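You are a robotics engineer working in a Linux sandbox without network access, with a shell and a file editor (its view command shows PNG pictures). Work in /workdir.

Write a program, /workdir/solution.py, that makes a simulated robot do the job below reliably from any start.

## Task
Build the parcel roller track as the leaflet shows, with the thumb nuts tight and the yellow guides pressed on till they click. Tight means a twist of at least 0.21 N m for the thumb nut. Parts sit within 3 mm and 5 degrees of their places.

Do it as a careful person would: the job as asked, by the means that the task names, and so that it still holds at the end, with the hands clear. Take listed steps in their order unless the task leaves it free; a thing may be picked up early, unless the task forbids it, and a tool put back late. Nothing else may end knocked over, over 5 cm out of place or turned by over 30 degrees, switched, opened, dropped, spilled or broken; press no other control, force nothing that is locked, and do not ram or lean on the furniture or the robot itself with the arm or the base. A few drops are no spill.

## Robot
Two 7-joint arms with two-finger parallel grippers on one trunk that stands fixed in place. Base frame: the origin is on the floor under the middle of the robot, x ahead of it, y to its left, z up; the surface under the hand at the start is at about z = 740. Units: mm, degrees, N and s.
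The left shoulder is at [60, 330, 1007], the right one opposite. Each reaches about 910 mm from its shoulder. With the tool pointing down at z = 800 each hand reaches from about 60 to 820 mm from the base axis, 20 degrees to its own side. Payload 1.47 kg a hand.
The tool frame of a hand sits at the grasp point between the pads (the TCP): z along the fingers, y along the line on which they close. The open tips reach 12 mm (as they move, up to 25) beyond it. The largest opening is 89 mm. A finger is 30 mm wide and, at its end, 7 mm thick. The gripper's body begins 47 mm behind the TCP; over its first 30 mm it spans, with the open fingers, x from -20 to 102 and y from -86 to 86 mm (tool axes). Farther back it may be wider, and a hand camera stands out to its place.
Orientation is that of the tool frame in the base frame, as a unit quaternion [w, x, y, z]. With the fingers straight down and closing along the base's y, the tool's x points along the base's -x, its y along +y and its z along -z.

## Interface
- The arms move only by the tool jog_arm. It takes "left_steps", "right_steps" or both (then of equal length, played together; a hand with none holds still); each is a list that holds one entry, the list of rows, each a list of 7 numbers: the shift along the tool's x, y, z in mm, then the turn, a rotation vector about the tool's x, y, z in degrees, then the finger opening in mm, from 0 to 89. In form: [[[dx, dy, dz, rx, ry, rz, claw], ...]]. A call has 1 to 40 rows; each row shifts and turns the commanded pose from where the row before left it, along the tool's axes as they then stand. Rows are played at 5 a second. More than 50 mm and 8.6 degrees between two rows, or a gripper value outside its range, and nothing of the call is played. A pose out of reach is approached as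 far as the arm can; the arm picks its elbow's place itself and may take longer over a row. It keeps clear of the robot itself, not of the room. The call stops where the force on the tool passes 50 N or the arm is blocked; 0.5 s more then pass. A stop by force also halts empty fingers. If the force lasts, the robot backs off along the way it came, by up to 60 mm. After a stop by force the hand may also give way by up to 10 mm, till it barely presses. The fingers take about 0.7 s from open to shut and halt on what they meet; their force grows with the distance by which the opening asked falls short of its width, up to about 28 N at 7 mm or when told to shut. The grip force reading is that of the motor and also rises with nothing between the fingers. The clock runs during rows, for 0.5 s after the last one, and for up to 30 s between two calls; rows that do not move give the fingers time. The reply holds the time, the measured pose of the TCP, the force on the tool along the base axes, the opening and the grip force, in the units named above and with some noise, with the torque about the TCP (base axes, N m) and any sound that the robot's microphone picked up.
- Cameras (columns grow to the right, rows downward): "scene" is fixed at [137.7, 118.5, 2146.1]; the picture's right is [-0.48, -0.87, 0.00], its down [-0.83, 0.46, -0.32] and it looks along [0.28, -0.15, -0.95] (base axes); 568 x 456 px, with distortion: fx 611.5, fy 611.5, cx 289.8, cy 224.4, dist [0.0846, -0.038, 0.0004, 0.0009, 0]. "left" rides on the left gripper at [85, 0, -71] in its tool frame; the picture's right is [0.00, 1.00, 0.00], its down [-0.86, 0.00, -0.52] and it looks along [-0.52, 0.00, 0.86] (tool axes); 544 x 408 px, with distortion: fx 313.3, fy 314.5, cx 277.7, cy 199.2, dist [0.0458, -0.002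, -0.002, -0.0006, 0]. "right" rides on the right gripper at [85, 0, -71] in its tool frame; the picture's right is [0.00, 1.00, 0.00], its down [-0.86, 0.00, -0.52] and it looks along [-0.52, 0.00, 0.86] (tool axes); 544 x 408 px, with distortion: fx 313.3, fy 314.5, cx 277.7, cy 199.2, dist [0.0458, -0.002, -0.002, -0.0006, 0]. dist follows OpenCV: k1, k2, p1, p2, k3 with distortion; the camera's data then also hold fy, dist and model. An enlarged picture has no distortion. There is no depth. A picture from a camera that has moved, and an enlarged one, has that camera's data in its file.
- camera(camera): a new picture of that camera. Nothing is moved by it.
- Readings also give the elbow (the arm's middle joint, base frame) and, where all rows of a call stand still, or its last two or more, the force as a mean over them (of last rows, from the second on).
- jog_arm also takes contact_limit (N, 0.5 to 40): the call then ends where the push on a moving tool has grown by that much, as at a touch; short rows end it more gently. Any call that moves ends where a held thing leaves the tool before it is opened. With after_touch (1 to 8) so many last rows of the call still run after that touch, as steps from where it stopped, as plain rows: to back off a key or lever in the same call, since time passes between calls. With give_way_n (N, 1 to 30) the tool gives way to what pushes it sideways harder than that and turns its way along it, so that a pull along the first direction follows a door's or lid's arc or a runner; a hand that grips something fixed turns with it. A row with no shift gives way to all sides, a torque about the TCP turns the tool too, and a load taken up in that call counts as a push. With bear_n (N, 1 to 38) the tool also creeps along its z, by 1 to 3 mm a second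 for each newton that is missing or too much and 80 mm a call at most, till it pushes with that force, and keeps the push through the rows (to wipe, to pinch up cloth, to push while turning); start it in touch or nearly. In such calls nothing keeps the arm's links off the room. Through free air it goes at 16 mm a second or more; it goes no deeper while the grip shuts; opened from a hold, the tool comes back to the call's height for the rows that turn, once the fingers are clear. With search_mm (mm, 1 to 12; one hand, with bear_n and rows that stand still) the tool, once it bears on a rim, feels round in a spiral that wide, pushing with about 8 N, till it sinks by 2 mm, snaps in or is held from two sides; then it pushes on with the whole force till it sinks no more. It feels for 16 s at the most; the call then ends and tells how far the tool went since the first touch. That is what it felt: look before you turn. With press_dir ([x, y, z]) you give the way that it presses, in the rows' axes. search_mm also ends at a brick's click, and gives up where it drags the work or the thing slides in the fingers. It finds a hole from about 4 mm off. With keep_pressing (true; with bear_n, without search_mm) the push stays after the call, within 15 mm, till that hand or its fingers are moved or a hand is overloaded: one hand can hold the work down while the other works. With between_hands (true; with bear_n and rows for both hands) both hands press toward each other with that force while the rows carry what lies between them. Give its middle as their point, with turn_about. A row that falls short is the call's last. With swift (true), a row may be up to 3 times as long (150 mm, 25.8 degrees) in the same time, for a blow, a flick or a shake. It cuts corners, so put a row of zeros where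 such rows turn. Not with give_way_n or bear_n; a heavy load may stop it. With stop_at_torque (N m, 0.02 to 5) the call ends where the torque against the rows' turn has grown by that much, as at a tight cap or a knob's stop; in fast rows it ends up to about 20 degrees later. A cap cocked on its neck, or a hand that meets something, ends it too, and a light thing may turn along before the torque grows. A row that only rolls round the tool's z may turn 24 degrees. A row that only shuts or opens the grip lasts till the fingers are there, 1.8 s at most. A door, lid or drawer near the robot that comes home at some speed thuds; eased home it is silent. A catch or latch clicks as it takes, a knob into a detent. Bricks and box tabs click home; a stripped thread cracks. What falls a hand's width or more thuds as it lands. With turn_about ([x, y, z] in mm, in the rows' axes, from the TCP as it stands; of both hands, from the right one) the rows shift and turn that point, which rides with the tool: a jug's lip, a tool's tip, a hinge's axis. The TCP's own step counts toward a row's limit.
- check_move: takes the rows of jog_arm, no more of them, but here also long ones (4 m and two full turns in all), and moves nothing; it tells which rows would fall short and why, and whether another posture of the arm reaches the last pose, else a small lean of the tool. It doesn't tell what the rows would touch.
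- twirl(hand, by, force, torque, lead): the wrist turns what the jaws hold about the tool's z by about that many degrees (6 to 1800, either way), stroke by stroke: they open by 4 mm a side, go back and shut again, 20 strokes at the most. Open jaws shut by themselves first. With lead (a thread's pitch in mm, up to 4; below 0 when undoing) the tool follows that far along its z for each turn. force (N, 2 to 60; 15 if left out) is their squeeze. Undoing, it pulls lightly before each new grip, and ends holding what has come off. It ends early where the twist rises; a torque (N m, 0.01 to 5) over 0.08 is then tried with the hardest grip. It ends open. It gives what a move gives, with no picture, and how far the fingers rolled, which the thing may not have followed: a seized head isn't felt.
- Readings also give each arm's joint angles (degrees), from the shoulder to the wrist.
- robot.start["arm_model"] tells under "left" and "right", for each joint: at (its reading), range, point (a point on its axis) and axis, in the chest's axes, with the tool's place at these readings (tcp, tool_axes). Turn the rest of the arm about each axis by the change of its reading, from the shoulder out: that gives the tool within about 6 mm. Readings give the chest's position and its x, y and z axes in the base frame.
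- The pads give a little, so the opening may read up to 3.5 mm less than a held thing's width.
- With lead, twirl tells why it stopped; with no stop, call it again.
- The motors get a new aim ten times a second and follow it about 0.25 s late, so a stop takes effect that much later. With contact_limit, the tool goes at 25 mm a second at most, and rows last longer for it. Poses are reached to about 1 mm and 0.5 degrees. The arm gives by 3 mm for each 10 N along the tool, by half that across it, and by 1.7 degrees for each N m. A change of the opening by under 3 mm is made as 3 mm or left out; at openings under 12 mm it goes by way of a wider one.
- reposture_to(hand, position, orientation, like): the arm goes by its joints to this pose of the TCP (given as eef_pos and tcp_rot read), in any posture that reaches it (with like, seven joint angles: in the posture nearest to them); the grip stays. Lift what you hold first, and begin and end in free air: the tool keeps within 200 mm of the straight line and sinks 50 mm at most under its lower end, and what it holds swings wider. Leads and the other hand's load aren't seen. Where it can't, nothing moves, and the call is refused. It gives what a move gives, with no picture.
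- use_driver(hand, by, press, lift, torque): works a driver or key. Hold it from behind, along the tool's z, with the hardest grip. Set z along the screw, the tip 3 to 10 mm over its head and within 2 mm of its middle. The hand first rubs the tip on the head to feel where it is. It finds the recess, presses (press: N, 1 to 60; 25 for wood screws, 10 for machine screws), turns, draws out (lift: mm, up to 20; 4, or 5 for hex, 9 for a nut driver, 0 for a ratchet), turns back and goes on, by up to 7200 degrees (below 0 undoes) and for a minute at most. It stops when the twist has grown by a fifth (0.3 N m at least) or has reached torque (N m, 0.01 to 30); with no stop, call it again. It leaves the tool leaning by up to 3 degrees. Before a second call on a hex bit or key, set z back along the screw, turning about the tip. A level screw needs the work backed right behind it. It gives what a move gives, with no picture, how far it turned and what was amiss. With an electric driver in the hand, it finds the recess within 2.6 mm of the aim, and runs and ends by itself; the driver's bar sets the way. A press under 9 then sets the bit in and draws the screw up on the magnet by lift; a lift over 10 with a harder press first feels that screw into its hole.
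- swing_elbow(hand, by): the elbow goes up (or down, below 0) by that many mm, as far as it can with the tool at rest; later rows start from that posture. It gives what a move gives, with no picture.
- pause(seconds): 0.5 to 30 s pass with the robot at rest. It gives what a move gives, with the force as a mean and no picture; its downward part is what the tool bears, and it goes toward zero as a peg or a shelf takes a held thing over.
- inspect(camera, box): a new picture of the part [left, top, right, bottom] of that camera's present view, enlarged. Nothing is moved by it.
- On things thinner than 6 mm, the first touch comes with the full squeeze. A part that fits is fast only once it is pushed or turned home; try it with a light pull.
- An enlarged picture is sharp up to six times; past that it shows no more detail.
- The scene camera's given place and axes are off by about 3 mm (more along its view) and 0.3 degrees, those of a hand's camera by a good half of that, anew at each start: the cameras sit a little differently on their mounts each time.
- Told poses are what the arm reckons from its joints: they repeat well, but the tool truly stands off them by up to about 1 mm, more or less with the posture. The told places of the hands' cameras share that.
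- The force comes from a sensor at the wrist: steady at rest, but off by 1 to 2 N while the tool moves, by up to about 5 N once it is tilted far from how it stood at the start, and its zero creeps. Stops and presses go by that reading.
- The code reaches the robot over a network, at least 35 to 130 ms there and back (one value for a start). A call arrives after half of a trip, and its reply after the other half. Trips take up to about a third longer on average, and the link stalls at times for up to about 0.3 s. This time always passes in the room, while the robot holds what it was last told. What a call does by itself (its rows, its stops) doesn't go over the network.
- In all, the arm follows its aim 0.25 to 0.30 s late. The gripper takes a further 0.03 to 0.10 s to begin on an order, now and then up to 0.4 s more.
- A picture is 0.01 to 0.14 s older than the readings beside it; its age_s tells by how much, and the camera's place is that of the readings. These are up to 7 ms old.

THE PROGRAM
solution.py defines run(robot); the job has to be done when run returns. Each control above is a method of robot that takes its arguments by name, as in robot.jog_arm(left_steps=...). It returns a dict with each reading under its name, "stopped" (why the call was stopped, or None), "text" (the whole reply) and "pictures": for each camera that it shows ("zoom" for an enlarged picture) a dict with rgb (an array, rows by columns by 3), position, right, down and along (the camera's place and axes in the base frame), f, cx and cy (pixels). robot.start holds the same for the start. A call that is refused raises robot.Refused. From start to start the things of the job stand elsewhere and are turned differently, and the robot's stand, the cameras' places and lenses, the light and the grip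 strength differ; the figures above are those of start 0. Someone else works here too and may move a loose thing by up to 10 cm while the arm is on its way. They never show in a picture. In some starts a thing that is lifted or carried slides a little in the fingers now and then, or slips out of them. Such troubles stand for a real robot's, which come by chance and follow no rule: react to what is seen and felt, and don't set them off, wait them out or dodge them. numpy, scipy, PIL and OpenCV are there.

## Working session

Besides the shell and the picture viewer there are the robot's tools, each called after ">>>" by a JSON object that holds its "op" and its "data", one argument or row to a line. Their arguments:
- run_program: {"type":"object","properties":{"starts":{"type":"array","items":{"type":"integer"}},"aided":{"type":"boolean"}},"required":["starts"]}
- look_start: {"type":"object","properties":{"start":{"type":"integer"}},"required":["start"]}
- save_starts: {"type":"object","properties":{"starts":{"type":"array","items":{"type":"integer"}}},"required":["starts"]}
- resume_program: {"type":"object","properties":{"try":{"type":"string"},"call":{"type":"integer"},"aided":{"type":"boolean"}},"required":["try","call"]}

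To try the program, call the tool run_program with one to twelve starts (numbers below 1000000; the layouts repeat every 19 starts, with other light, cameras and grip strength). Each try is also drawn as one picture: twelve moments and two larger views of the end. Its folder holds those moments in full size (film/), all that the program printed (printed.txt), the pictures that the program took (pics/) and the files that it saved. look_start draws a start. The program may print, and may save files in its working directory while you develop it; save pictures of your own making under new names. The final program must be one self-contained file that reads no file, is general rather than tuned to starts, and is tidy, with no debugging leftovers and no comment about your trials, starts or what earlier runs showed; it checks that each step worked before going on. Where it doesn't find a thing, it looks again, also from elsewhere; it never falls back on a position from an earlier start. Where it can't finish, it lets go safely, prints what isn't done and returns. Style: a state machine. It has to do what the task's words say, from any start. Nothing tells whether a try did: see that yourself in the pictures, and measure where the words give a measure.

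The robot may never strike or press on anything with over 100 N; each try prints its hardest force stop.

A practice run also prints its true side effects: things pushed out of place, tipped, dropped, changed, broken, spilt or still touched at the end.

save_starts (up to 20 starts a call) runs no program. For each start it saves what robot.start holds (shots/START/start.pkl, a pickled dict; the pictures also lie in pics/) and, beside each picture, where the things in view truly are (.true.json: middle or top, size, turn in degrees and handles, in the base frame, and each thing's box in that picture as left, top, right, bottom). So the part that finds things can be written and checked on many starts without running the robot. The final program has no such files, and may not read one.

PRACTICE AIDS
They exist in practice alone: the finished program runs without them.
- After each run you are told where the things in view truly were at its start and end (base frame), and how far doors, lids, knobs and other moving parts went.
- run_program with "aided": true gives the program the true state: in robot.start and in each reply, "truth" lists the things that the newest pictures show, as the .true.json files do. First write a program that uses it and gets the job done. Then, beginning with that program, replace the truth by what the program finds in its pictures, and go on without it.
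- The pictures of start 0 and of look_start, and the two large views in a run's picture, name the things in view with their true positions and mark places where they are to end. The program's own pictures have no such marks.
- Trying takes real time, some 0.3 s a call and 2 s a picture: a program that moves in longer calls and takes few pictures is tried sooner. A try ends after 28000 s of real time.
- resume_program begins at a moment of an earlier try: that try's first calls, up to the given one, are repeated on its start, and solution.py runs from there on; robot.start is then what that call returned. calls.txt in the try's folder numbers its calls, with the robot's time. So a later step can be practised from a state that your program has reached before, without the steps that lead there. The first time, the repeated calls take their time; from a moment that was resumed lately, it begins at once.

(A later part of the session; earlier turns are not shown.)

```bash
cd /workdir; cat dev/src/00_head.py dev/src/10_shapes.py
```

```text
"""Builds the parcel roller track: rails, thumb nuts, rollers, side guides and end stop.

Things are found by fitting the edges of their models to the pictures, roughly in the scene
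camera and then finely in a hand camera. The job is a state machine (class Job). Lengths are in
mm, angles in degrees and forces in N; a pose is a 4 x 4 matrix, in the base frame unless stated.
"""
import itertools
import math
import re
from dataclasses import dataclass, replace
from enum import Enum, auto
from functools import cached_property, lru_cache

import cv2
import numpy as np
from scipy.optimize import linear_sum_assignment
from scipy.spatial import ConvexHull
from scipy.spatial.transform import Rotation

TABLE_Z, MAT_Z, BED_Z = 740.0, 749.0, 756.0


# --------------------------------------------------------------------------------------------
# Poses
# --------------------------------------------------------------------------------------------

def make_pose(position, axes):
    pose = np.eye(4)
    pose[:3, :3], pose[:3, 3] = axes, position
    return pose


def shift(x=0.0, y=0.0, z=0.0):
    return make_pose((x, y, z), np.eye(3))


def turn(x=0.0, y=0.0, z=0.0):
    """The pose that turns by the rotation vector (x, y, z)."""
    return make_pose((0, 0, 0), cv2.Rodrigues(np.radians([x, y, z]))[0])


def twist(six):
    return shift(*six[:3]) @ turn(*six[3:])


def untwist(pose):
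    return np.r_[pose[:3, 3], Rotation.from_matrix(pose[:3, :3]).as_rotvec(degrees=True)]


def invert(pose):
    return make_pose(-pose[:3, :3].T @ pose[:3, 3], pose[:3, :3].T)


def place(pose, points):
    return np.asarray(points, float) @ pose[:3, :3].T + pose[:3, 3]


def raised(pose, by):
    return shift(z=by) @ pose


def heading_of(vector):
    return math.degrees(math.atan2(vector[1], vector[0]))


def wrap(angle, period=360.0):
    return (angle + period / 2) % period - period / 2


def levelled(pose):
    """The pose with its z set upright."""
    return shift(*pose[:3, 3]) @ turn(z=heading_of(pose[:3, 0]))


def angle_between(a, b):
    return math.degrees(math.acos(max(-1.0, min(1.0, float(np.dot(a, b))))))


def apart(a, b):
    return float(np.linalg.norm(a[:3, 3] - b[:3, 3]))


def ramp(value, zero, one):
    return np.clip((value - zero) / (one - zero), 0.0, 1.0)
# --------------------------------------------------------------------------------------------
# Models of the things
# --------------------------------------------------------------------------------------------

METAL, BLACK, YELLOW, RED, BLUE, WHITE, SHADE = range(7)


def block(xs, ys, zs):
    return np.array(list(itertools.product(xs, ys, zs)), float)


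def lathe(profile, at=(0.0, 0.0), sides=24, lobes=0.0):
    """Corners of a round body along z from (radius, z) pairs; lobes is the height of six ribs."""
    angle = np.arange(sides) * 2 * np.pi / sides
    ribs = lobes * np.cos(6 * angle)
    return np.vstack([np.c_[at[0] + (r + ribs) * np.cos(angle), at[1] + (r + ribs) * np.sin(angle),
                            np.full(sides, z)] for r, z in profile])


class Solid:
    """A convex piece of a thing, in one paint."""

    def __init__(self, paint, corners):
        self.paint, self.corners = paint, np.asarray(corners, float)
        self.hull = ConvexHull(self.corners)
        planes = np.unique(self.hull.equations.round(4), axis=0)
        self.normals, self.offsets = planes[:, :3], planes[:, 3]

    def depth(self, points):
        """How far outside the points lie; below 0 is inside."""
        return (points @ self.normals.T + self.offsets).max(axis=-1)

    def hides(self, eye, points):
        at_eye = self.normals @ eye + self.offsets + 0.04
        fall = at_eye - (points @ self.normals.T + self.offsets + 0.04)
        crossing = at_eye / np.where(np.abs(fall) < 1e-9, 1e-9, fall)
        enters = np.where(fall > -1e-9, crossing, 0.0).max(axis=1).clip(min=0.0)
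        leaves = np.where(fall <= -1e-9, crossing, 1.0).min(axis=1).clip(max=1.0)
        return enters < leaves

    def cover(self, points, up, margin):
        """How far the points have to go along up for all to stay clear of the solid by margin."""
        rate = self.normals @ up
        rate[np.abs(rate) < 1e-6] = 1e-6
        crossing = (margin - self.offsets - points @ self.normals.T) / rate
        enters, leaves = crossing[:, rate < 0].max(axis=1), crossing[:, rate > 0].min(axis=1)
        return leaves[enters < leaves].max(initial=-np.inf)

    def edge_samples(self):
        """Rows of: point, step along the edge, the normals of its two faces, paint."""
        rows, normals, facets = [], self.hull.equations[:, :3], self.hull.simplices
        for a, neighbours in enumerate(self.hull.neighbors):
            for b in neighbours[neighbours > a]:
                if normals[a] @ normals[b] < 0.9999:
                    start, end = self.corners[np.intersect1d(facets[a], facets[b])]
                    count = math.ceil(np.linalg.norm(end - start) ** 0.6 / 1.2)
                    step = (end - start) / count
                    rows += [np.r_[start + (k + 0.5) * step, step, normals[a], normals[b],
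                                   self.paint] for k in range(count)]
        return np.array(rows)


class Shape:
    """A thing as a union of convex solids."""

    def __init__(self, solids):
        self.solids = solids
        self.corners = np.vstack([solid.corners for solid in solids])
        self.low, self.high = self.corners.min(axis=0), self.corners.max(axis=0)
        self.size = self.high - self.low
        self.box = block(*zip(self.low, self.high))

    @cached_property
    def edges(self):
        """Samples of the edges that are not buried in another solid."""
        kept = []
        for solid in self.solids:
            rows = solid.edge_samples()
            for other in self.solids:
                if other is not solid:
                    rows = rows[other.depth(rows[:, :3]) > 0.03]
            kept.append(rows)
        return np.vstack(kept)

    @cached_property
    def skin(self):
        """Points on the shape, about 4 mm apart along its edges."""
        points = np.vstack([self.corners, self.edges[:, :3]])
        return points[np.unique((points / 4).round(), axis=0, return_index=True)[1]]

    def moved(self, pose):
        return Shape([Solid(solid.paint, place(pose, solid.corners)) for solid in self.solids])

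    def laid(self, rotation):
        """The shape turned, with its origin in the middle of its box."""
        turned = self.moved(rotation)
        return turned.moved(shift(*-(turned.low + turned.high) / 2))


KNOB_Z = 10.0       # the middle of a thumb nut's knob, over the middle of the nut
STUD_X, STUD_Y, STUD_HEIGHT, SOCKET_X = 152.0, 66.0, 17.0, 152.0
NOTCH_XS = 38.0 * np.arange(-3, 4)
LIP_HEIGHT = 5.5
MAT_RANGES = ((-451, 451), (-231, 131))     # along the bed's x and y, as it lies at the start
TABLE_RANGES = ((-660, 660), (-262, 230))
LEAFLET_RANGES = ((-300, 300), (145, 545))


def room_shape():
    """The table, the mat and the leaflet's tent, in the frame of the bed at the start."""
    table, (front, back) = TABLE_Z - BED_Z, LEAFLET_RANGES[1]
    return Shape([Solid(SHADE, block((-1000, 1000), (-400, 800), (-60, table))),
                  Solid(SHADE, block(*MAT_RANGES, (table, MAT_Z - BED_Z))),
                  Solid(WHITE, [(x, y, z) for x in LEAFLET_RANGES[0]
                                for y, z in ((front, table), ((front + back) / 2, 140), (back, table))])])


def bed_shape():
    """The bed; its origin is the middle of its top and x runs along the arrow."""
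    solids = [Solid(BLUE, block((-180, 180), (-85, 85), (-7, 0))),
              Solid(WHITE, block((-60, 20), (-8, 8), (0.1, 0.2))),
              Solid(WHITE, [(x, y, z) for x, y in ((18, -22.5), (18, 22.5), (60, 0))
                            for z in (0.1, 0.2)]),
              Solid(BLUE, block((SOCKET_X - 9.4, SOCKET_X + 9.4), (-28.4, 28.4), (-1, 19.7))),
              Solid(METAL, block((SOCKET_X - 9.5, SOCKET_X + 9.5), (-28.5, 28.5), (19.8, 19.9)))]
    for at in itertools.product((-STUD_X, STUD_X), (-STUD_Y, STUD_Y)):
        solids.append(Solid(METAL, lathe([(3.9, -1), (3.9, STUD_HEIGHT - 0.7)], at, sides=12)))
    return Shape(solids)


def rail_shape():
    solids = [Solid(METAL, block((-166, 166), (-13, 13), (0, 4))),
              Solid(METAL, block((-128, 128), (-4, 4), (2, 19)))]
    walls = np.r_[-128.0, NOTCH_XS, 128.0]
    for left, right in zip(walls, walls[1:]):
        start, end = float(left > -128), float(right < 128)
        solids.append(Solid(METAL, np.vstack([
            block((left + 3.3 * start, right - 3.3 * end), (-4, 4), (2, 26)),
            block((left + 6.3 * start, right - 6.3 * end), (-4, 4), (34,))])))
    for x in (-STUD_X, STUD_X):
        solids.append(Solid(SHADE, lathe([(4.8, 4.1), (4.8, 4.2)], (x, 0), sides=12)))
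    return Shape(solids)


def nut_shape():
    return Shape([Solid(BLACK, lathe([(8.6, 0), (8.6, 20)])),
                  Solid(BLACK, lathe([(12.7, 17.5), (14.85, 23.5), (14.85, 33.7), (13.5, 37)],
                                     sides=36, lobes=0.8))])


def roller_shape():
    solids = [Solid(METAL, lathe([(11.55, -56), (12.55, -55), (12.55, 55), (11.55, 56)]))]
    for end in (-1, 1):
        solids += [Solid(BLACK, lathe([(5, 55.5 * end), (5, 60.5 * end), (4.5, 61 * end)], sides=12)),
                   Solid(METAL, lathe([(2.85, 60.5 * end), (2.85, 71 * end)], sides=12))]
    return Shape(solids).moved(turn(y=90))


def guide_shape():
    """A bar, and under it the two lips that snap onto a rail."""
    bar = block((-127.3, 127.3), (-6.6, 6.6), (LIP_HEIGHT, 21))
    lips = [block((-125.8, 125.8), (4.3 * side, 6.55 * side), (0, 6)) for side in (-1, 1)]
    return Shape([Solid(YELLOW, corners) for corners in (bar, *lips)])


def stop_shape():
    return Shape([Solid(RED, np.vstack([block((-25, 25), (-6, 6), (-29, 29)),
                                        block((-23.5, 23.5), (-4.5, 4.5), (-31, 31))]))])


def tip_reach(opening):
    """How far the finger tips stand beyond the TCP."""
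    return float(np.interp(opening, (0, 20, 35, 45, 60, 89), (23.9, 24.8, 24.2, 23.1, 20.7, 12.0)))


def finger_blocks(opening):
    """Corners of the fingers' tips, shanks and links, in the tool frame."""
    inner, tip = opening / 2, tip_reach(opening)
    pieces = []
    for side in (-1, 1):
        def slab(thickness, *heights):
            return block((-15, 15), (side * inner, side * (inner + thickness)), heights)
        pieces += [slab(6.5, tip, tip - 18), slab(12, tip - 17, tip - 40),
                   np.vstack([slab(16, tip - 38), slab(48 - inner / 4, tip - 68)])]
    return pieces


@lru_cache
def hand_points(opening):
    """Points on the fingers, the gripper's body, its camera and the wrist, in the tool frame."""
    pieces = finger_blocks(opening) + [block((-20, 20), (-60, 60), (-47, -110)),
                                       block((20, 102), (-18, 18), (-50, -95)),
                                       block((-45, 45), (-45, 45), (-110, -250))]
    shape = Shape([Solid(BLACK, corners) for corners in pieces])
    return np.vstack([shape.corners, shape.skin])


def open_finger_tips():
    """The outline of the fully open finger tips that a hand camera sees, in the tool frame."""
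    solids = []
    for side in (-1, 1):
        solids += [Solid(BLACK, block((-0.7, 14.3), (side * 46.3, side * 52.45), (-5.4, 11.55))),
                   Solid(BLACK, block((-14.7, 13.3), (side * 44.45, side * 47.3), (-21.4, 11.05)))]
    shape = Shape(solids).moved(invert(CAMERA_TILT) @ shift(0.42, 0, -0.69))
    x, _, z = place(CAMERA_TILT, shape.edges[:, :3]).T
    shape.edges = shape.edges[(z > -5) | ((x < -2) & (z > -20))]
    return shape


CAMERA_TILT = turn(y=-31.2)
CAMERA_IN_TOOL = shift(85, 0, -71) @ CAMERA_TILT @ turn(z=90)
OPEN_FINGER_TIPS = open_finger_tips()
ROOM, BED = room_shape(), bed_shape()
CHOCKS = Shape([Solid(SHADE, block((-29, 29), (-18, 18), (-12.3, -4.7)))])      # under a roller


@dataclass(frozen=True, eq=False)
class Lie:
    """A way in which a part can rest. Its z is up, and the fingers close on it along y."""
    shape: Shape
    roll: float             # about x, from the upright lie to this one
    width: float            # between the pads
    depth: float            # of the finger tips under its top
    spots: tuple = (0,)     # along x, where it may be gripped
    ways: tuple = (0,)      # headings to try, from that of its look from above
    leaning: tuple = (0, 0)     # about x and y, by which it leans at rest
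    is_round: bool = False


def make_lie(shape, rotation, *rest, **named):
    return Lie(shape.laid(turn(z=rotation[2]) @ turn(*rotation[:2])), rotation[0], *rest, **named)


@dataclass(frozen=True, eq=False)
class Kind:
    name: str
    paint: int
    lies: tuple             # the upright one first
    bar: tuple              # length and width of its look from above, and that look's height
    entry: float            # how far it sinks between first meeting its place and resting there
    proud: float            # how much too high it rests until it is made fast
    pecks: tuple            # steps along x and y and about z by which to feel for its place
    bedding: float = 0      # the push with which the hand that holds it sets it in
    push: float = 0         # the most that it takes to press it home
    passing: tuple = ()     # how far from its middle two hands grip it, to turn it over

    @property
    def upright(self):
        return self.lies[0]

    @property
    def is_long(self):
        return self.upright.shape.size[0] > 100


RAIL_SPOTS = (0, -19, 19, -57, 57, -95, 95)
GUIDE_SPOTS = (0, -25, 25, -55, 55, -75, 75)
RAIL = Kind("rail", METAL,
            (make_lie(rail_shape(), (0, 0, 0), 8, 24, RAIL_SPOTS),
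             make_lie(rail_shape(), (90, 0, 0), 34, 14, RAIL_SPOTS[:3], (0, 180), (16.7, 0))),
            (332, 26, 753), 17, 0, (1.2, 1.2, 0.4), passing=(19, 57))
NUT = Kind("thumb nut", BLACK,
           (make_lie(nut_shape(), (0, 0, 0), 31, 13, ways=(0, 30), is_round=True),
            make_lie(nut_shape(), (0, 90, 0), 31, 22, (5,), tuple(range(0, 360, 30)), (0, -16.5)),
            make_lie(nut_shape(), (0, 180, 0), 31, 30, ways=(0, 30), is_round=True)),
           (26, 26, 774), 6, 7, (1.5, 1.5, 0))
ROLLER = Kind("roller", METAL,
              (make_lie(roller_shape(), (0, 0, 0), 25, 16, (0, -15, 15, -30, 30)),),
              (113, 25, 762), 15, 0, (1.2, 1.5, 0))
GUIDE = Kind("side guide", YELLOW,
             (make_lie(guide_shape(), (0, 0, 0), 14, 12, GUIDE_SPOTS),
              make_lie(guide_shape(), (90, 0, 0), 21, 11, GUIDE_SPOTS, (0, 180)),
              make_lie(guide_shape(), (180, 0, 0), 14, 16, GUIDE_SPOTS)),
             (256, 14, 760), 4, 1.3, (0, 1.3, 0.5), bedding=8, push=34, passing=(75, 75))
STOP = Kind("end stop", RED,
            (make_lie(stop_shape(), (0, 0, 0), 12, 22, ways=(0, 90)),
             make_lie(stop_shape(), (0, 90, 0), 12, 22, (0, 15), (0, 90)),
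             make_lie(stop_shape(), (90, 0, 90), 50, 10, (0, 15), (0, 45, 90, 135))),
            (50, 14, 775), 20, 0, (1.3, 1.3, 0), bedding=24, push=24)
```

```bash
cd /workdir; cat dev/src/20_vision.py
```

```text
# --------------------------------------------------------------------------------------------
# Vision: fitting models to pictures
# --------------------------------------------------------------------------------------------

SEEN, PLAINLY_SEEN, WELL_SEEN = 0.27, 0.37, 0.45     # degrees to which a model matches a picture


def sample(image, uv):
    flat = uv.reshape(len(uv), -1, 2).astype(np.float32)
    values = cv2.remap(image, flat, None, cv2.INTER_LINEAR, borderMode=cv2.BORDER_REPLICATE)
    return values.reshape(uv.shape[:-1] + image.shape[2:])


def edge_field(rgb):
    """Per pixel the doubled direction of the colour gradient; its length nears 1 at an edge."""
    level = cv2.blur(rgb.mean(axis=2), (5, 5))[..., None] + 15.0
    gx, gy = (cv2.Sobel(rgb, cv2.CV_32F, *order) / (8 * level) for order in ((1, 0), (0, 1)))
    xx, yy, xy = (gx * gx).sum(axis=2), (gy * gy).sum(axis=2), (gx * gy).sum(axis=2)
    total = xx + yy + 6 * np.median(xx + yy) + 0.03 ** 2
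    return np.dstack([(xx - yy) / total, 2 * xy / total]).astype(np.float32)


def paint_field(rgb):
    """Per pixel how well it matches each paint, from 0 to 1."""
    red, green, blue = np.moveaxis(np.log(rgb + 3.0), 2, 0)
    warm, cool = red - green + 0.1, blue - green
    tinge = np.maximum(np.abs(warm), np.abs(cool))
    light = rgb.max(axis=2)
    mat = light[(tinge < 0.1) & (light > 55)]
    light = light / (np.percentile(mat, 40) if mat.size > 500 else 100.0)
    grey = ramp(tinge, 0.36, 0.22)
    paints = {METAL: grey * ramp(light, 0.25, 0.45),
              BLACK: ramp(light, 0.72, 0.52) * ramp(tinge, 0.6, 0.35) * ramp(cool - warm, 0.5, 0.3),
              YELLOW: ramp(cool + warm, -0.35, -0.6) * ramp(cool, -0.4, -0.6) * ramp(warm, 0.75, 0.55),
              RED: ramp(warm, 0.55, 0.85) * ramp(cool, -0.75, -0.45),
              BLUE: ramp(cool - warm, 0.16, 0.34),
              WHITE: grey * ramp(light, 0.8, 1.1) * ramp(cool - warm, 0.25, 0.12),
              SHADE: ramp(light, 1.3, 0.8)}
    return np.dstack([paints[paint] for paint in sorted(paints)]).astype(np.float32)


@dataclass
class Outline:
    """The edges of a shape that one view shows."""
    view: "View"
    points: np.ndarray      # in the shape's frame
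    normals: np.ndarray     # in the picture, pointing away from the shape
    weights: np.ndarray
    paints: np.ndarray
    rim: np.ndarray         # on the silhouette, as opposed to a crease

    def pixels(self, pose):
        return self.view.pixel(place(pose, self.points))

    def slopes(self, pose):
        """How the pixels move with each of the pose's six freedoms."""
        here = self.pixels(pose)
        return np.stack([(self.pixels(pose @ twist(step)) - here) / 0.05
                         for step in 0.05 * np.eye(6)], axis=-1)

    def paint_match(self, uv):
        """Whether the paint lies inside the edge and, at a rim, not outside. uv is (n, k, 2)."""
        height, width, count = self.view.paints.shape
        found = []
        for side in (-2.0, 2.0):
            u, v = np.moveaxis(np.rint(uv + side * self.normals[:, None]).astype(int), -1, 0)
            index = (v.clip(0, height - 1) * width + u.clip(0, width - 1)) * count
            found.append(self.view.paints.ravel()[index + self.paints[:, None]])
        plain = self.rim & (self.paints != METAL) & (self.paints != SHADE)
        return (0.1 + 0.9 * found[0]) * (1.0 - 0.6 * plain[:, None] * found[1])

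    def response(self, uv):
        """How well the picture shows each edge at the pixels uv, from 0 to 1."""
        edges = sample(self.view.edges, uv)
        nx, ny = self.normals[:, :1], self.normals[:, 1:]
        along_normal = edges[..., 0] * (nx * nx - ny * ny) + edges[..., 1] * 2 * nx * ny
        return along_normal.clip(min=0.0) * self.paint_match(uv)

    def nearest_edges(self, pose, radius):
        """The best edge within radius pixels of each sample: its pixel and its quality."""
        offsets = np.arange(-radius - 1, radius + 1.01, 0.5)
        line = self.pixels(pose)[:, None] + offsets[:, None] * self.normals[:, None]
        sideways = self.normals[:, None, ::-1] * (1, -1)
        colour = sum(sample(self.view.rgb, line + s * sideways) for s in (-1, 0, 1)) / 3
        slope = np.linalg.norm(colour[:, 2:] - colour[:, :-2], axis=2)
        before, peak, after = slope[:, :-2], slope[:, 1:-1], slope[:, 2:]
        line, offsets = line[:, 2:-2], offsets[2:-2]
        quality = peak / (peak + 0.06 * colour[:, 2:-2].mean(axis=2) + 1.5) * self.response(line)
        quality *= (peak >= before) & (peak > after)
        best = np.arange(len(line)), (quality * np.exp(-(offsets / radius) ** 2)).argmax(axis=1)
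        bend = np.minimum(before[best] - 2 * peak[best] + after[best], -1e-6)
        finer = (0.25 * (before[best] - after[best]) / bend).clip(-0.25, 0.25)
        return line[best] + finer[:, None] * self.normals, quality[best]


class View:
    """A picture with its camera. blind marks the pixels that show the robot itself."""

    def __init__(self, picture):
        self.pose = make_pose(picture["position"],
                              np.c_[picture["right"], picture["down"], picture["along"]])
        self.focus = np.array([picture["f"], picture.get("fy", picture["f"])], float)
        self.centre = np.array([picture["cx"], picture["cy"]], float) - 0.5
        self.dist = picture.get("dist")
        self.rgb = cv2.GaussianBlur(np.asarray(picture["rgb"], np.float32), (0, 0), 0.7)
        self.blind = np.zeros(self.rgb.shape[:2], np.uint8)

    @cached_property
    def edges(self):
        return edge_field(self.rgb)

    @cached_property
    def paints(self):
        return paint_field(self.rgb)

    def pixel(self, points):
        """Where points of the base frame show; those behind the camera land far outside."""
        local = (points - self.pose[:3, 3]) @ self.pose[:3, :3]
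        flat = (local[..., :2] / local[..., 2:].clip(min=1.0)).clip(-2.0, 2.0)
        if self.dist is not None:
            k1, k2, p1, p2, k3 = self.dist
            x, y = flat[..., 0], flat[..., 1]
            r2 = x * x + y * y
            gain = 1 + r2 * (k1 + r2 * (k2 + r2 * k3))
            flat = np.stack([x * gain + 2 * p1 * x * y + p2 * (r2 + 2 * x * x),
                             y * gain + p1 * (r2 + 2 * y * y) + 2 * p2 * x * y], axis=-1)
        return self.centre + self.focus * flat

    def shows(self, uv, margin=4):
        height, width = self.blind.shape
        u, v = np.moveaxis(np.rint(uv).astype(int), -1, 0)
        inside = (u >= margin) & (u < width - margin) & (v >= margin) & (v < height - margin)
        return inside & (self.blind[v.clip(0, height - 1), u.clip(0, width - 1)] == 0)

    def mask(self, bodies):
        """The pixels that convex bodies, given by their corners, cover; with a small margin."""
        covered = np.zeros_like(self.blind)
        for corners in bodies:
            cv2.fillConvexPoly(covered, cv2.convexHull(self.pixel(corners).round().astype(np.int32)), 1)
        return cv2.dilate(covered, np.ones((9, 9)))

    def outline(self, shape, pose, others=()):
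        """The visible edges of the shape; others holds the (shape, pose) pairs that may hide it."""
        rows, eye = shape.edges, place(invert(pose), self.pose[:3, 3])
        sight = eye - rows[:, :3]
        sight /= np.linalg.norm(sight, axis=1, keepdims=True)
        first, second = (sight * rows[:, 6:9]).sum(axis=1), (sight * rows[:, 9:12]).sum(axis=1)
        rim = first * second <= 0
        sharp = ((rows[:, 6:9] * rows[:, 9:12]).sum(axis=1) < 0.85) & (rows[:, 12] != BLACK)
        keep = rim | (sharp & (np.maximum(first, second) > 0.35))
        keep &= self.shows(self.pixel(place(pose, rows[:, :3])))
        rows, rim = rows[keep], rim[keep]
        for other, other_pose in [(shape, pose), *others]:
            to_other = invert(other_pose)
            eye, points = place(to_other, self.pose[:3, 3]), place(to_other @ pose, rows[:, :3])
            seen = ~np.any([solid.hides(eye, points) for solid in other.solids], axis=0)
            rows, rim = rows[seen], rim[seen]
        here = self.pixel(place(pose, rows[:, :3]))
        run = self.pixel(place(pose, rows[:, :3] + rows[:, 3:6])) - here
        outward = self.pixel(place(pose, rows[:, :3] + rows[:, 6:9] + rows[:, 9:12])) - here
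        length = np.linalg.norm(run, axis=1) + 1e-9
        normals = run[:, ::-1] * (1, -1) / length[:, None]
        normals *= np.where((normals * outward).sum(axis=1) < 0, -1, 1)[:, None]
        weights = np.minimum(length / 4, 1) * np.where(rim, 1, 0.8) * unstacked(here, normals, length, rim)
        keep = weights > 0
        return Outline(self, rows[keep, :3], normals[keep], weights[keep],
                       rows[keep, 12].astype(int), rim[keep])


def unstacked(uv, normals, lengths, rim):
    """Weights that let edges too close to tell apart count once, as the outermost rim among them."""
    tangents = normals[:, ::-1] * (1, -1)
    outside = uv @ normals.T - (uv * normals).sum(axis=1)
    along = uv @ tangents.T - (uv * tangents).sum(axis=1)
    alike = normals @ normals.T
    twins = (np.abs(outside) < 2.5) & (np.abs(along) <= lengths / 2 + 1e-6) & (np.abs(alike) > 0.9)
    keep = ~(twins & rim & (~rim[:, None] | ((outside < -0.01) & (alike > 0)))).any(axis=1)
    return keep / (twins & keep).sum(axis=1).clip(min=1)


@dataclass
class Fit:
    pose: np.ndarray
    match: float        # the share of the expected edges that the pictures show
    amount: float       # how many edge samples were expected


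def outlines_of(views, shape, pose, others):
    near = [(other, at) for other, at in others
            if apart(at, pose) < 100 + (other.size.max() + shape.size.max()) / 2]
    return [o for o in (view.outline(shape, pose, near) for view in views) if len(o.points)]


def judge(views, shape, pose, others=()):
    """How well the views show the shape at this pose. Each of its four sides has to show."""
    shown, amounts = np.zeros(4), np.zeros(4)
    for outline in outlines_of(views, shape, pose, others):
        here = outline.pixels(pose)
        target, quality = outline.nearest_edges(pose, 1.5)
        seen = np.sqrt(quality) * np.exp(-((target - here) ** 2).sum(axis=1) / 1.5 ** 2)
        lengthwise = (outline.pixels(pose @ shift(x=1)) - here).mean(axis=0)
        angles = np.degrees(np.arctan2(*outline.normals.T[::-1])) - heading_of(lengthwise)
        sides = np.rint(angles / 90).astype(int) % 4
        shown += np.bincount(sides, outline.weights * seen, 4)
        amounts += np.bincount(sides, outline.weights, 4)
    if not amounts.any():
        return Fit(pose, 0.0, 0.0)
    shares = np.log(shown / amounts.clip(min=1e-6) + 0.05)
    return Fit(pose, math.exp(np.average(shares, weights=amounts.clip(max=8))) - 0.05, amounts.sum())


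def search(views, shape, pose, spans, others=()):
    """The best pose on grids that reach spans along each of the six freedoms, two at a time."""
    outlines = outlines_of(views, shape, pose, others)
    if not outlines:
        return pose
    slopes, grids, best = np.vstack([outline.slopes(pose) for outline in outlines]), {}, np.zeros(6)
    for axis in np.flatnonzero(spans):
        pixels = spans[axis] * np.percentile(np.linalg.norm(slopes[..., axis], axis=1), 80)
        grids[axis] = np.linspace(-spans[axis], spans[axis], 2 * int(min(pixels / 1.4, 14)) + 3)
    pairs = [pair for pair in ((1, 5), (0, 1), (2, 4), (0, 2), (0, 5)) if set(pair) <= set(grids)]
    for pair in (pairs or [tuple(grids)]) * 2:
        values = np.array(list(itertools.product(*(grids[axis] for axis in pair))))
        trials = np.tile(best, (len(values), 1))
        trials[:, pair] = values
        turns = Rotation.from_rotvec(trials[:, 3:], degrees=True).as_matrix()
        scores = 0.0
        for outline in outlines:
            points = (turns @ outline.points.T).transpose(2, 0, 1) + trials[:, :3]
            scores += outline.weights @ outline.response(outline.view.pixel(place(pose, points)))
        scores *= 1 - 0.03 * ((values / np.take(spans, pair)) ** 2).sum(axis=1)
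        best = trials[scores.argmax()]
    return pose @ twist(best)


def refine(views, shape, pose, spread, others=(), prior=None):
    """Pulls the model's edges onto the pictures'. spread is the doubt in prior's six freedoms."""
    to_prior = invert(pose if prior is None else prior)
    stiffness = np.diag(1.0 / np.square(spread))
    for radius in (3.0, 2.0, 1.5):
        outlines = outlines_of(views, shape, pose, others)
        targets = [outline.nearest_edges(pose, radius) for outline in outlines]
        for _ in range(3):
            normal, pull = stiffness.copy(), -stiffness @ untwist(to_prior @ pose)
            for outline, (target, quality) in zip(outlines, targets):
                miss = ((target - outline.pixels(pose)) * outline.normals).sum(axis=1)
                slopes = np.einsum("ni,nij->nj", outline.normals, outline.slopes(pose))
                weights = outline.weights * quality / (1 + (miss / (0.35 * radius)) ** 2)
                normal += slopes.T @ (slopes * weights[:, None])
                pull += slopes.T @ (weights * miss)
            pose = pose @ twist(np.linalg.solve(normal, pull))
    return judge(views, shape, pose, others)
```

```bash
cd /workdir; cat dev/src/25_table.py dev/src/30_survey.py
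```

```text
# --------------------------------------------------------------------------------------------
# What is known of the table
# --------------------------------------------------------------------------------------------

@dataclass(eq=False)
class Part:
    """A loose part. pose is that of its lie's shape."""
    kind: Kind
    lie: Lie
    pose: np.ndarray


@dataclass(eq=False)
class Slot:
    """A place on the bed. Its poses are in the bed's frame."""
    kind: Kind
    home: np.ndarray
    found: np.ndarray = None    # where its part was last seen; None while it is empty
    engaged: bool = False       # whether making it fast has begun
    done: bool = False
    tries: int = 0
    doubt: str = ""             # what may be wrong with it


def make_slots():
    """All places in the leaflet's order; within a step the far side and the arrow's head first."""
    sides, across = (STUD_Y, -STUD_Y), turn(z=90)
    return [*(Slot(RAIL, shift(0, y, 17)) for y in sides),
            *(Slot(NUT, shift(x, y, 22.5)) for x in (STUD_X, -STUD_X) for y in sides),
            *(Slot(ROLLER, shift(x, 0, 22) @ across) for x in NOTCH_XS[::-1]),
            *(Slot(GUIDE, shift(0, y, 39.5)) for y in sides),
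            Slot(STOP, shift(SOCKET_X, 0, 31) @ across)]


def on_mat(bed):
    """The bed's pose, set level and at the height that it has on the mat."""
    return raised(levelled(bed), BED_Z - bed[2, 3])


def within(ranges, points):
    return np.all([(low <= points[..., axis]) & (points[..., axis] <= high)
                   for axis, (low, high) in enumerate(ranges)], axis=0)


def overlap(things, points, margin, way=(0, 0, 1)):
    """How far the points have to go along way to clear the (shape, pose) pairs; below 0 they are clear."""
    most = -np.inf
    for shape, pose in things:
        local, up = place(invert(pose), points), way @ pose[:3, :3]
        reach = margin + 1 + 60 * math.hypot(*up[:2])
        near = local[np.all((local > shape.low - (reach, reach, np.inf))
                            & (local < shape.high + (reach, reach, 200)), axis=1)]
        if len(near):
            most = max(most, *(solid.cover(near, up, margin) for solid in shape.solids))
    return most


class Table:
    """The poses of the room, the bed, the parts laid on it and the loose parts."""

    def __init__(self, bed):
        self.room = self.bed = on_mat(bed)
        self.slots, self.loose, self.chocks = make_slots(), [], []
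        self.failed_grips, self.awkward = [], []    # poses of the tool, and of parts that gave trouble
        self.track = BED        # the bed with the rails and rollers that lie on it

    def slots_of(self, kind):
        return [slot for slot in self.slots if slot.kind is kind]

    def empty_slots(self, kind):
        return [slot for slot in self.slots_of(kind) if slot.found is None]

    def laid(self, *kinds, but=None):
        return [(slot.kind.upright.shape, self.bed @ slot.found) for slot in self.slots
                if slot.found is not None and slot is not but and (slot.kind in kinds or not kinds)]

    def assembly(self, but=None):
        return [(BED, self.bed), *self.laid(but=but)]

    def built(self, *kinds):
        """The bed with what is laid on it, as one shape."""
        parts = [shape.moved(invert(self.bed) @ pose) for shape, pose in self.laid(*kinds)]
        return Shape([solid for shape in (BED, *parts) for solid in shape.solids])

    def things(self, but=None):
        """All that a hand has to stay clear of, but for one slot's or one loose part."""
        rollers = [levelled(part.pose) for part in self.loose if part.kind is ROLLER]
        return [(ROOM, self.room), *self.assembly(but),
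                *((CHOCKS, pose) for pose in self.chocks + rollers),
                *((part.lie.shape, part.pose) for part in self.loose if part is not but)]

    def part_for(self, slot):
        """The loose part to take next.

        Parts that gave trouble come last and those on the bed first; else all trips are kept short.
        """
        ranks = {part: (sum(apart(part.pose, pose) < 15 for pose in self.awkward),
                        not self.over_bed(part.pose[:3, 3]))
                 for part in self.loose if part.kind is slot.kind}
        parts = [part for part, rank in ranks.items() if rank == min(ranks.values())]
        slots = self.empty_slots(slot.kind)[:len(parts)]
        trips = [[apart(part.pose, self.bed @ other.home) ** 2 * (1.2 if other is slot else 1)
                  for part in parts] for other in slots]
        return parts[linear_sum_assignment(trips)[1][0]] if parts else None

    def record(self, slot, found):
        slot.found = found
        if slot.kind is RAIL and found is not None:
            slot.found = shift(*found[:2, 3], slot.home[2, 3]) @ turn(z=heading_of(found[:3, 0]))
        if slot.kind in (RAIL, ROLLER):
            self.track = self.built(RAIL, ROLLER)

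    def seat(self, slot):
        """Where the slot's part belongs in the bed's frame, given how its rails truly lie."""
        rails = [rail for rail in self.slots_of(RAIL)
                 if slot.kind is ROLLER or (slot.kind is GUIDE and rail.home[1, 3] == slot.home[1, 3])]
        offsets = [untwist(rail.found @ invert(rail.home)) for rail in rails]
        return twist(np.mean(offsets, axis=0)) @ slot.home if rails else slot.home

    def misfit(self, slot, found):
        """By how much a part is off its seat: sideways, in height and in angle."""
        if found is None:
            return math.inf, math.inf, math.inf
        off, axis = invert(self.seat(slot)) @ found, 2 if slot.kind is NUT else 0
        return math.hypot(*off[:2, 3]), off[2, 3], angle_between(off[:3, axis], np.eye(3)[axis])

    def bears(self, part):
        """Whether the part is in an empty place, or both its halves lie on something, not over or in it."""
        if any(apart(part.pose, seat) < 4 + part.kind.entry / 2 for seat in self.open_seats(part)):
            return True
        firm, skin = [(ROOM, self.room), *self.assembly()], part.lie.shape.skin
        props = firm + [(CHOCKS, pose) for pose in self.chocks]
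        return all(overlap(firm, half, 0.0) < 5.5 and overlap(props, half, 0.0) > -4
                   for side in (-1, 1) for half in [place(part.pose, skin[side * skin[:, 0] > 0])])

    def open_seats(self, part):
        """The poses that an upright part would have in the empty places for it."""
        return [raised(self.bed @ slot.home, part.kind.proud)
                for slot in self.empty_slots(part.kind) if part.lie is part.kind.upright]

    def spans(self, part):
        """Whether the part is over the table."""
        return within(TABLE_RANGES, place(invert(self.room), part.pose[:3, 3]))

    def over_bed(self, points):
        return within(zip(BED.low[:2], BED.high[:2]), place(invert(self.bed), points))

    def grounded(self, lie, pose):
        """The lie at the pose's place and heading on the table, mat or bed; over a step it slopes."""
        pose = levelled(pose)
        xs = np.linspace(-1, 1, 60) * lie.shape.high[0]
        line = place(pose, np.outer(xs, (1, 0, 0)))
        ground = np.select([self.over_bed(line), within(MAT_RANGES, place(invert(self.room), line))],
                           [BED_Z, MAT_Z], TABLE_Z)
        slopes = (ground[30:] - ground[:30, None]) / (xs[30:] - xs[:30, None])
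        middles = ground[:30, None] - slopes * xs[:30, None]
        pitch = np.clip(math.degrees(math.atan(slopes.flat[middles.argmax()])), -8, 8)
        leaning = turn(*lie.leaning)
        pose[2, 3] = middles.max() - place(leaning, lie.shape.corners)[:, 2].min()
        return pose @ turn(y=-pitch) @ leaning

    def rests(self, part, eye):
        """The part, where the eye sees it: on the ground, on what is built, or in an empty place.

        There a rail or a roller may have gone down at one end only.
        """
        seen, shape = part.pose[:3, 3], part.lie.shape
        sight = (eye - seen) / (eye[2] - seen[2])
        rest = part.pose
        for _ in range(3):
            rest = self.grounded(part.lie, rest)
            rest[:3, 3] = seen + (rest[2, 3] - seen[2]) * sight
        found = [rest]
        keel = np.outer(np.linspace(-0.8, 0.8, 41), (shape.high[0], 0, 0)) + (0, 0, shape.low[2])
        rise = overlap(self.assembly(), place(levelled(rest), keel), 0.0, sight)
        if rise > 5:
            found.append(shift(*rise * sight) @ levelled(rest) @ turn(*part.lie.leaning))
        ends_up = (0, -1, 1) if part.kind in (RAIL, ROLLER) else (0,)
        for seat, end_up in itertools.product(self.open_seats(part), ends_up):
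            rise = end_up * part.kind.entry
            there = seen + (seat[2, 3] + abs(rise) / 2 - seen[2]) * sight
            if math.dist(there[:2], seat[:2, 3]) < 20:
                found.append(shift(*there) @ turn(z=heading_of(part.pose[:3, 0]))
                             @ turn(y=math.degrees(rise / (0.92 * shape.size[0]))))
        return [replace(part, pose=pose) for pose in found]
# --------------------------------------------------------------------------------------------
# Vision: finding things anywhere on the table
# --------------------------------------------------------------------------------------------

def stitch(whole, tiles, zoom=2.6):
    """One large view without distortion, from enlarged parts of the picture whole."""
    height, width = (round(zoom * size) for size in whole["rgb"].shape[:2])
    f, cx, cy = zoom * whole["f"], zoom * whole["cx"], zoom * whole["cy"]
    total, weight = np.zeros((height, width, 3), np.float32), np.zeros((height, width), np.float32)
    for tile in tiles:
        scale = f / tile["f"]
        warp = np.array([[scale, 0, cx - 0.5 - scale * (tile["cx"] - 0.5)],
                         [0, scale, cy - 0.5 - scale * (tile["cy"] - 0.5)]])
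        inside = np.pad(np.ones(np.subtract(tile["rgb"].shape[:2], 20), np.uint8), 10)
        fade = cv2.warpAffine(cv2.distanceTransform(inside, cv2.DIST_L1, 3), warp, (width, height))
        total += cv2.warpAffine(tile["rgb"], warp, (width, height)) * fade[..., None]
        weight += fade
    view = View({**tiles[0], "rgb": total / weight.clip(min=1e-3)[..., None],
                 "f": f, "fy": f, "cx": cx, "cy": cy})
    view.blind[weight < 1] = 1
    return view


def bar_candidates(view, paint, bar, centre, ranges, count):
    """(likeness, pose) pairs where the view, from above, looks like a bar of this paint; best first."""
    length, width, height = bar
    cell = 2.0 if width < 100 else 5.0
    xs, ys = (np.arange(low, high, cell) for low, high in ranges)
    corner = shift(*centre[:2, 3], height) @ turn(z=heading_of(centre[:3, 0])) @ shift(xs[0], ys[0])
    uv = view.pixel(place(corner, np.dstack([*np.meshgrid(xs - xs[0], ys - ys[0]),
                                             np.zeros((len(ys), len(xs)))])))
    seen = view.shows(uv)
    layers = sample(np.ascontiguousarray(view.paints[..., paint]), uv) * seen
    if paint == METAL:
        layers = np.dstack([layers, edge_field(sample(view.rgb, uv)) * seen[..., None]])
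    long, wide = round(length / cell), round(width / cell)
    side = math.ceil(math.hypot(len(xs), len(ys)))
    best, best_angle = np.zeros(seen.shape, np.float32), np.zeros(seen.shape)
    for angle in np.arange(0, 180, 180 / round(long * 0.7) if length > width else 180):
        warp = cv2.getRotationMatrix2D((len(xs) / 2, len(ys) / 2), angle, 1.0)
        warp[:, 2] += (side - len(xs)) / 2, (side - len(ys)) / 2
        turned = cv2.warpAffine(layers, warp, (side, side))
        if paint == METAL:
            double = math.radians(2 * angle)
            across = turned[..., 1] * math.cos(double) + turned[..., 2] * math.sin(double)
            sides = cv2.dilate(cv2.blur(-across, (long, 1)), np.ones((3, 1)))
            ends = cv2.dilate(cv2.blur(across, (1, wide)), np.ones((1, 3)))
            score = cv2.blur(turned[..., 0], (long, wide)) * sum(
                np.roll(edge, way * (size // 2), axis).clip(min=0) / 4
                for edge, size, axis in ((sides, wide, 0), (ends, long, 1)) for way in (-1, 1))
        else:
            inner = cv2.boxFilter(turned, -1, (long, wide), normalize=False)
            outer = cv2.boxFilter(turned, -1, (long + 12, wide + 12), normalize=False)
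            score = inner / (long * wide) - 0.5 * (outer - inner) / (12 * (long + wide + 12))
        score = cv2.warpAffine(score, warp, seen.shape[::-1], flags=cv2.WARP_INVERSE_MAP)
        best_angle[score > best] = angle
        best = np.maximum(best, score)
    found = []
    while len(found) < count and best.max() > 0.2:
        row, column = np.unravel_index(best.argmax(), best.shape)
        found.append((best.max(), corner @ shift(column * cell, row * cell) @ turn(z=best_angle[row, column])))
        spot = ((float(column), float(row)), (max(long / 2, 12), max(wide, 10)), best_angle[row, column])
        cv2.fillConvexPoly(best, cv2.boxPoints(spot).round().astype(np.int32), 0.0)
    return found


def find_track(view, track):
    """The pose of the track, which is the bed with what is on it, in a view of the table; or None."""
    fits = []
    for _, pose in bar_candidates(view, BLUE, (*BED.size[:2], BED_Z), np.eye(4),
                                  ((300, 1050), (-600, 600)), 2):
        for way in (0, 180):
            rough = search([view], track, pose @ turn(z=way), (15, 15, 0, 0, 0, 4))
            fits.append(refine([view], track, rough, (10, 10, 5, 0.05, 0.05, 3)))
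    best = max(fits, key=lambda fit: fit.match, default=None)
    return best.pose if best and best.match > SEEN else None


LEVEL_SPREAD = (10, 10, 0.05, 0.05, 0.05, 10)
FREE_SPREAD = (10, 10, 4, 0.3, 2, 10)


def best_fit(views, starts, spans, table):
    """The part that fits best within spans (x, y, heading) of one of the starts, and its fit.

    starts holds (part, slant) pairs; one with a slant may leave its rest, and counts for less.
    """
    others, results, (x, y, swing) = table.assembly(), [], spans
    for part, slant in starts:
        shape = part.lie.shape
        rough = search(views, shape, part.pose, (x, y, 1.5 * slant, 0, slant, swing), others)
        fit = refine(views, shape, rough, FREE_SPREAD if slant else LEVEL_SPREAD, others)
        part = replace(part, pose=fit.pose)
        doubt = 0.05 * (part.lie is not part.kind.upright) + 0.08 * bool(slant) + 0.25 * (not table.bears(part))
        results.append((fit.match - doubt, part, fit))
    return max(results, key=lambda result: result[0])[1:]


def fit_resting(view, kind, guess, table, close_up):
    """The part that rests near the guessed pose in any of its lies, and its fit."""
    starts = [(rest, slant) for lie in kind.lies for way in lie.ways
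              for rest in table.rests(Part(kind, lie, levelled(guess) @ turn(z=way)), view.pose[:3, 3])
              for slant in ((0, 12) if close_up else (0,))]
    swing = math.degrees(30 / kind.upright.shape.size[0]) if kind.is_long else 16
    return best_fit([view], starts, (18, 14, swing), table)


def fit_best(view, kind, guesses, table, close_up):
    """The best result of fit_resting for the guesses; from afar the first good one will do."""
    best = None
    for guess in guesses:
        part, fit = fit_resting(view, kind, guess, table, close_up)
        if best is None or fit.match > best[1].match:
            best = part, fit
        if fit.match > WELL_SEEN and not close_up:
            break
    return best


def look_alikes(kind, guess):
    """The guess and, for a rail, the poses that its even row of notches can be mistaken for."""
    return [guess @ shift(x) for x in ((0, 38, -38, 76, -76) if kind is RAIL else (0,))]


def fit_closely(views, part, table):
    """A part that is known to a few mm as close views show it."""
    starts = [(rest, 0) for rest in table.rests(part, views[0].pose[:3, 3])] + [(part, 5)]
    return way_up(views, best_fit(views, starts, (5, 5, 2), table)[0])


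def way_up(views, part):
    """A guide with the lie that its upper face shows: plain, with its channel or with its seam."""
    if part.kind is not GUIDE:
        return part
    upright, on_side, upside_down = GUIDE.lies
    ys = np.arange(-6.5, 6.6, 0.5)
    face = block(np.arange(-110, 111, 5), ys, part.lie.shape.high[2:]).reshape(-1, len(ys), 3)
    lines = [sample(view.rgb, uv)[view.shows(uv).all(axis=1), :, :2].sum(axis=2)
             for view in views for uv in [view.pixel(place(part.pose, face))]]
    lines = np.vstack(lines)
    if not len(lines):
        return part
    profile = np.median(lines / lines.max(axis=1, keepdims=True).clip(min=1.0), axis=0)
    if part.lie is on_side:
        seam_on_left = profile[ys > 3].min() < profile[ys < -3].min()
        return replace(part, pose=part.pose @ turn(z=0 if seam_on_left else 180))
    return replace(part, lie=upside_down if np.ptp(profile[np.abs(ys) <= 4]) > 0.1 else upright)


def fit_held(view, lie, pose):
    """The pose of a part in the fingers, where it may have slid or swung; None if it is not seen."""
    spread, fits = (3, 0.3, 1, 0.05, 1, 0.2), []
    for way in lie.ways if lie.is_round else (0,):
        kept = refine([view], lie.shape, pose @ turn(z=way), spread)
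        rough = search([view], lie.shape, kept.pose, (12, 1.5, 12, 0, 10, 0))
        slid = refine([view], lie.shape, rough, spread)
        fits += [(fit.match + bonus, fit.pose @ turn(z=-way))
                 for fit, bonus in ((kept, 0.1), (slid, 0.0)) if fit.match > PLAINLY_SEEN]
    return max(fits, key=lambda entry: entry[0])[1] if fits else None


def shows_guide_end(camera, pose):
    """Whether a hand camera has a clear view of an end face of the upright guide at the pose."""
    eye = place(invert(pose), camera[:3, 3])
    corner = GUIDE.upright.shape.high * (np.sign(eye[0]), 0, 1)
    _, y, z = place(invert(camera) @ pose, corner)
    return abs(eye[0]) - abs(corner[0]) > 0.28 * math.dist(eye, corner) and -0.56 * z < y < 0.3 * z


def fit_held_guide(view, lie, pose):
    """Like fit_held for a plain bar, which shows a slide only by where its yellow ends."""
    shape = lie.shape
    if lie is GUIDE.upright and shows_guide_end(view.pose, pose):
        side, slides = np.sign(place(invert(pose), view.pose[:3, 3])[0]), np.linspace(-14, 14, 141)
        under_bar = block(side * (shape.high[0] + slides), (0,), (shape.low[2] + LIP_HEIGHT,))
        yellow = sample(view.paints[..., YELLOW].copy(), view.pixel(place(pose, under_bar))) > 0.5
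        if yellow[-1] or not yellow.any():
            return None
        pose = pose @ shift(side * slides[yellow].max())
    rough = search([view], shape, pose, (0, 1.5, 0, 0, 0, 0.6))
    return refine([view], shape, rough, (0.02, 0.3, 0.02, 0.05, 0.02, 0.2)).pose


def fit_finger_tips(views):
    """The open finger tips as views show them whose poses are given in the tool frame."""
    starts = [search(views, OPEN_FINGER_TIPS, CAMERA_TILT @ shift(z=depth), (6, 6, 0, 0, 0, 0))
              for depth in range(-8, 9, 2)]
    return max((refine(views, OPEN_FINGER_TIPS, start, (4, 4, 4, 0.05, 0.05, 0.2), prior=CAMERA_TILT)
                for start in starts), key=lambda fit: fit.match)


def paint_out_assembly(view, table):
    """Keeps what is laid already from being taken for a loose part."""
    for (shape, pose), paint in itertools.product(table.assembly(), (METAL, BLACK, YELLOW, RED)):
        bodies = [place(pose, solid.corners) for solid in shape.solids if solid.paint == paint]
        view.paints[view.mask(bodies) > 0, paint] = 0.0


def find_parts(views, table, phantoms, known):
    """The loose parts still to be laid, as (sureness, part) pairs; known holds those seen before.

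    What is found is painted out, so that it is not taken for something else. phantoms holds
    parts that a closer look did not bear out.
    """
    found = []
    for view in views:
        paint_out_assembly(view, table)
    for kind in (GUIDE, STOP, RAIL, NUT, ROLLER):
        wanted = len(table.empty_slots(kind))
        rated = [(sureness, part) for sureness, part in known if part.kind is kind]
        guesses = [(likeness, guess, view) for view in views if len(surest(rated, WELL_SEEN)) < wanted
                   for likeness, guess in bar_candidates(view, kind.paint, kind.bar, table.room,
                                                         TABLE_RANGES, wanted + 10)]
        for _, guess, view in sorted(guesses, key=lambda entry: -entry[0])[:2 * wanted + 10]:
            if len(surest(rated, WELL_SEEN)) >= wanted:
                break
            part, fit = fit_best(view, kind, look_alikes(kind, guess), table, False)
            printed = within(LEAFLET_RANGES, place(invert(table.room), part.pose[:3, 3]))
            doubts = printed + sum(p.kind is kind and apart(p.pose, part.pose) < 15 for p in phantoms)
            if fit.amount > 10 and table.spans(part):
                rated.append((fit.match * 0.5 ** doubts, part))
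        found += surest(rated, 0.2)[:wanted]
        for view, (_, part) in itertools.product(views, surest(rated, PLAINLY_SEEN)[:wanted]):
            view.paints[view.mask([place(part.pose, part.lie.shape.corners)]) > 0] = 0.0
    return found


def surest(rated, least):
    """Of (sureness, part) pairs those above least that do not clash, the surest first."""
    chosen = []
    for sureness, part in sorted(rated, key=lambda entry: -entry[0]):
        if sureness > least and not any(clash(part, other) for _, other in chosen):
            chosen.append((sureness, part))
    return chosen


def clash(a, b):
    """Whether two parts would have to be in the same place."""
    offset = place(invert(b.pose), a.pose[:3, 3])
    return bool(np.all(np.abs(offset[:2]) < 0.75 * b.lie.shape.size[:2]))
```

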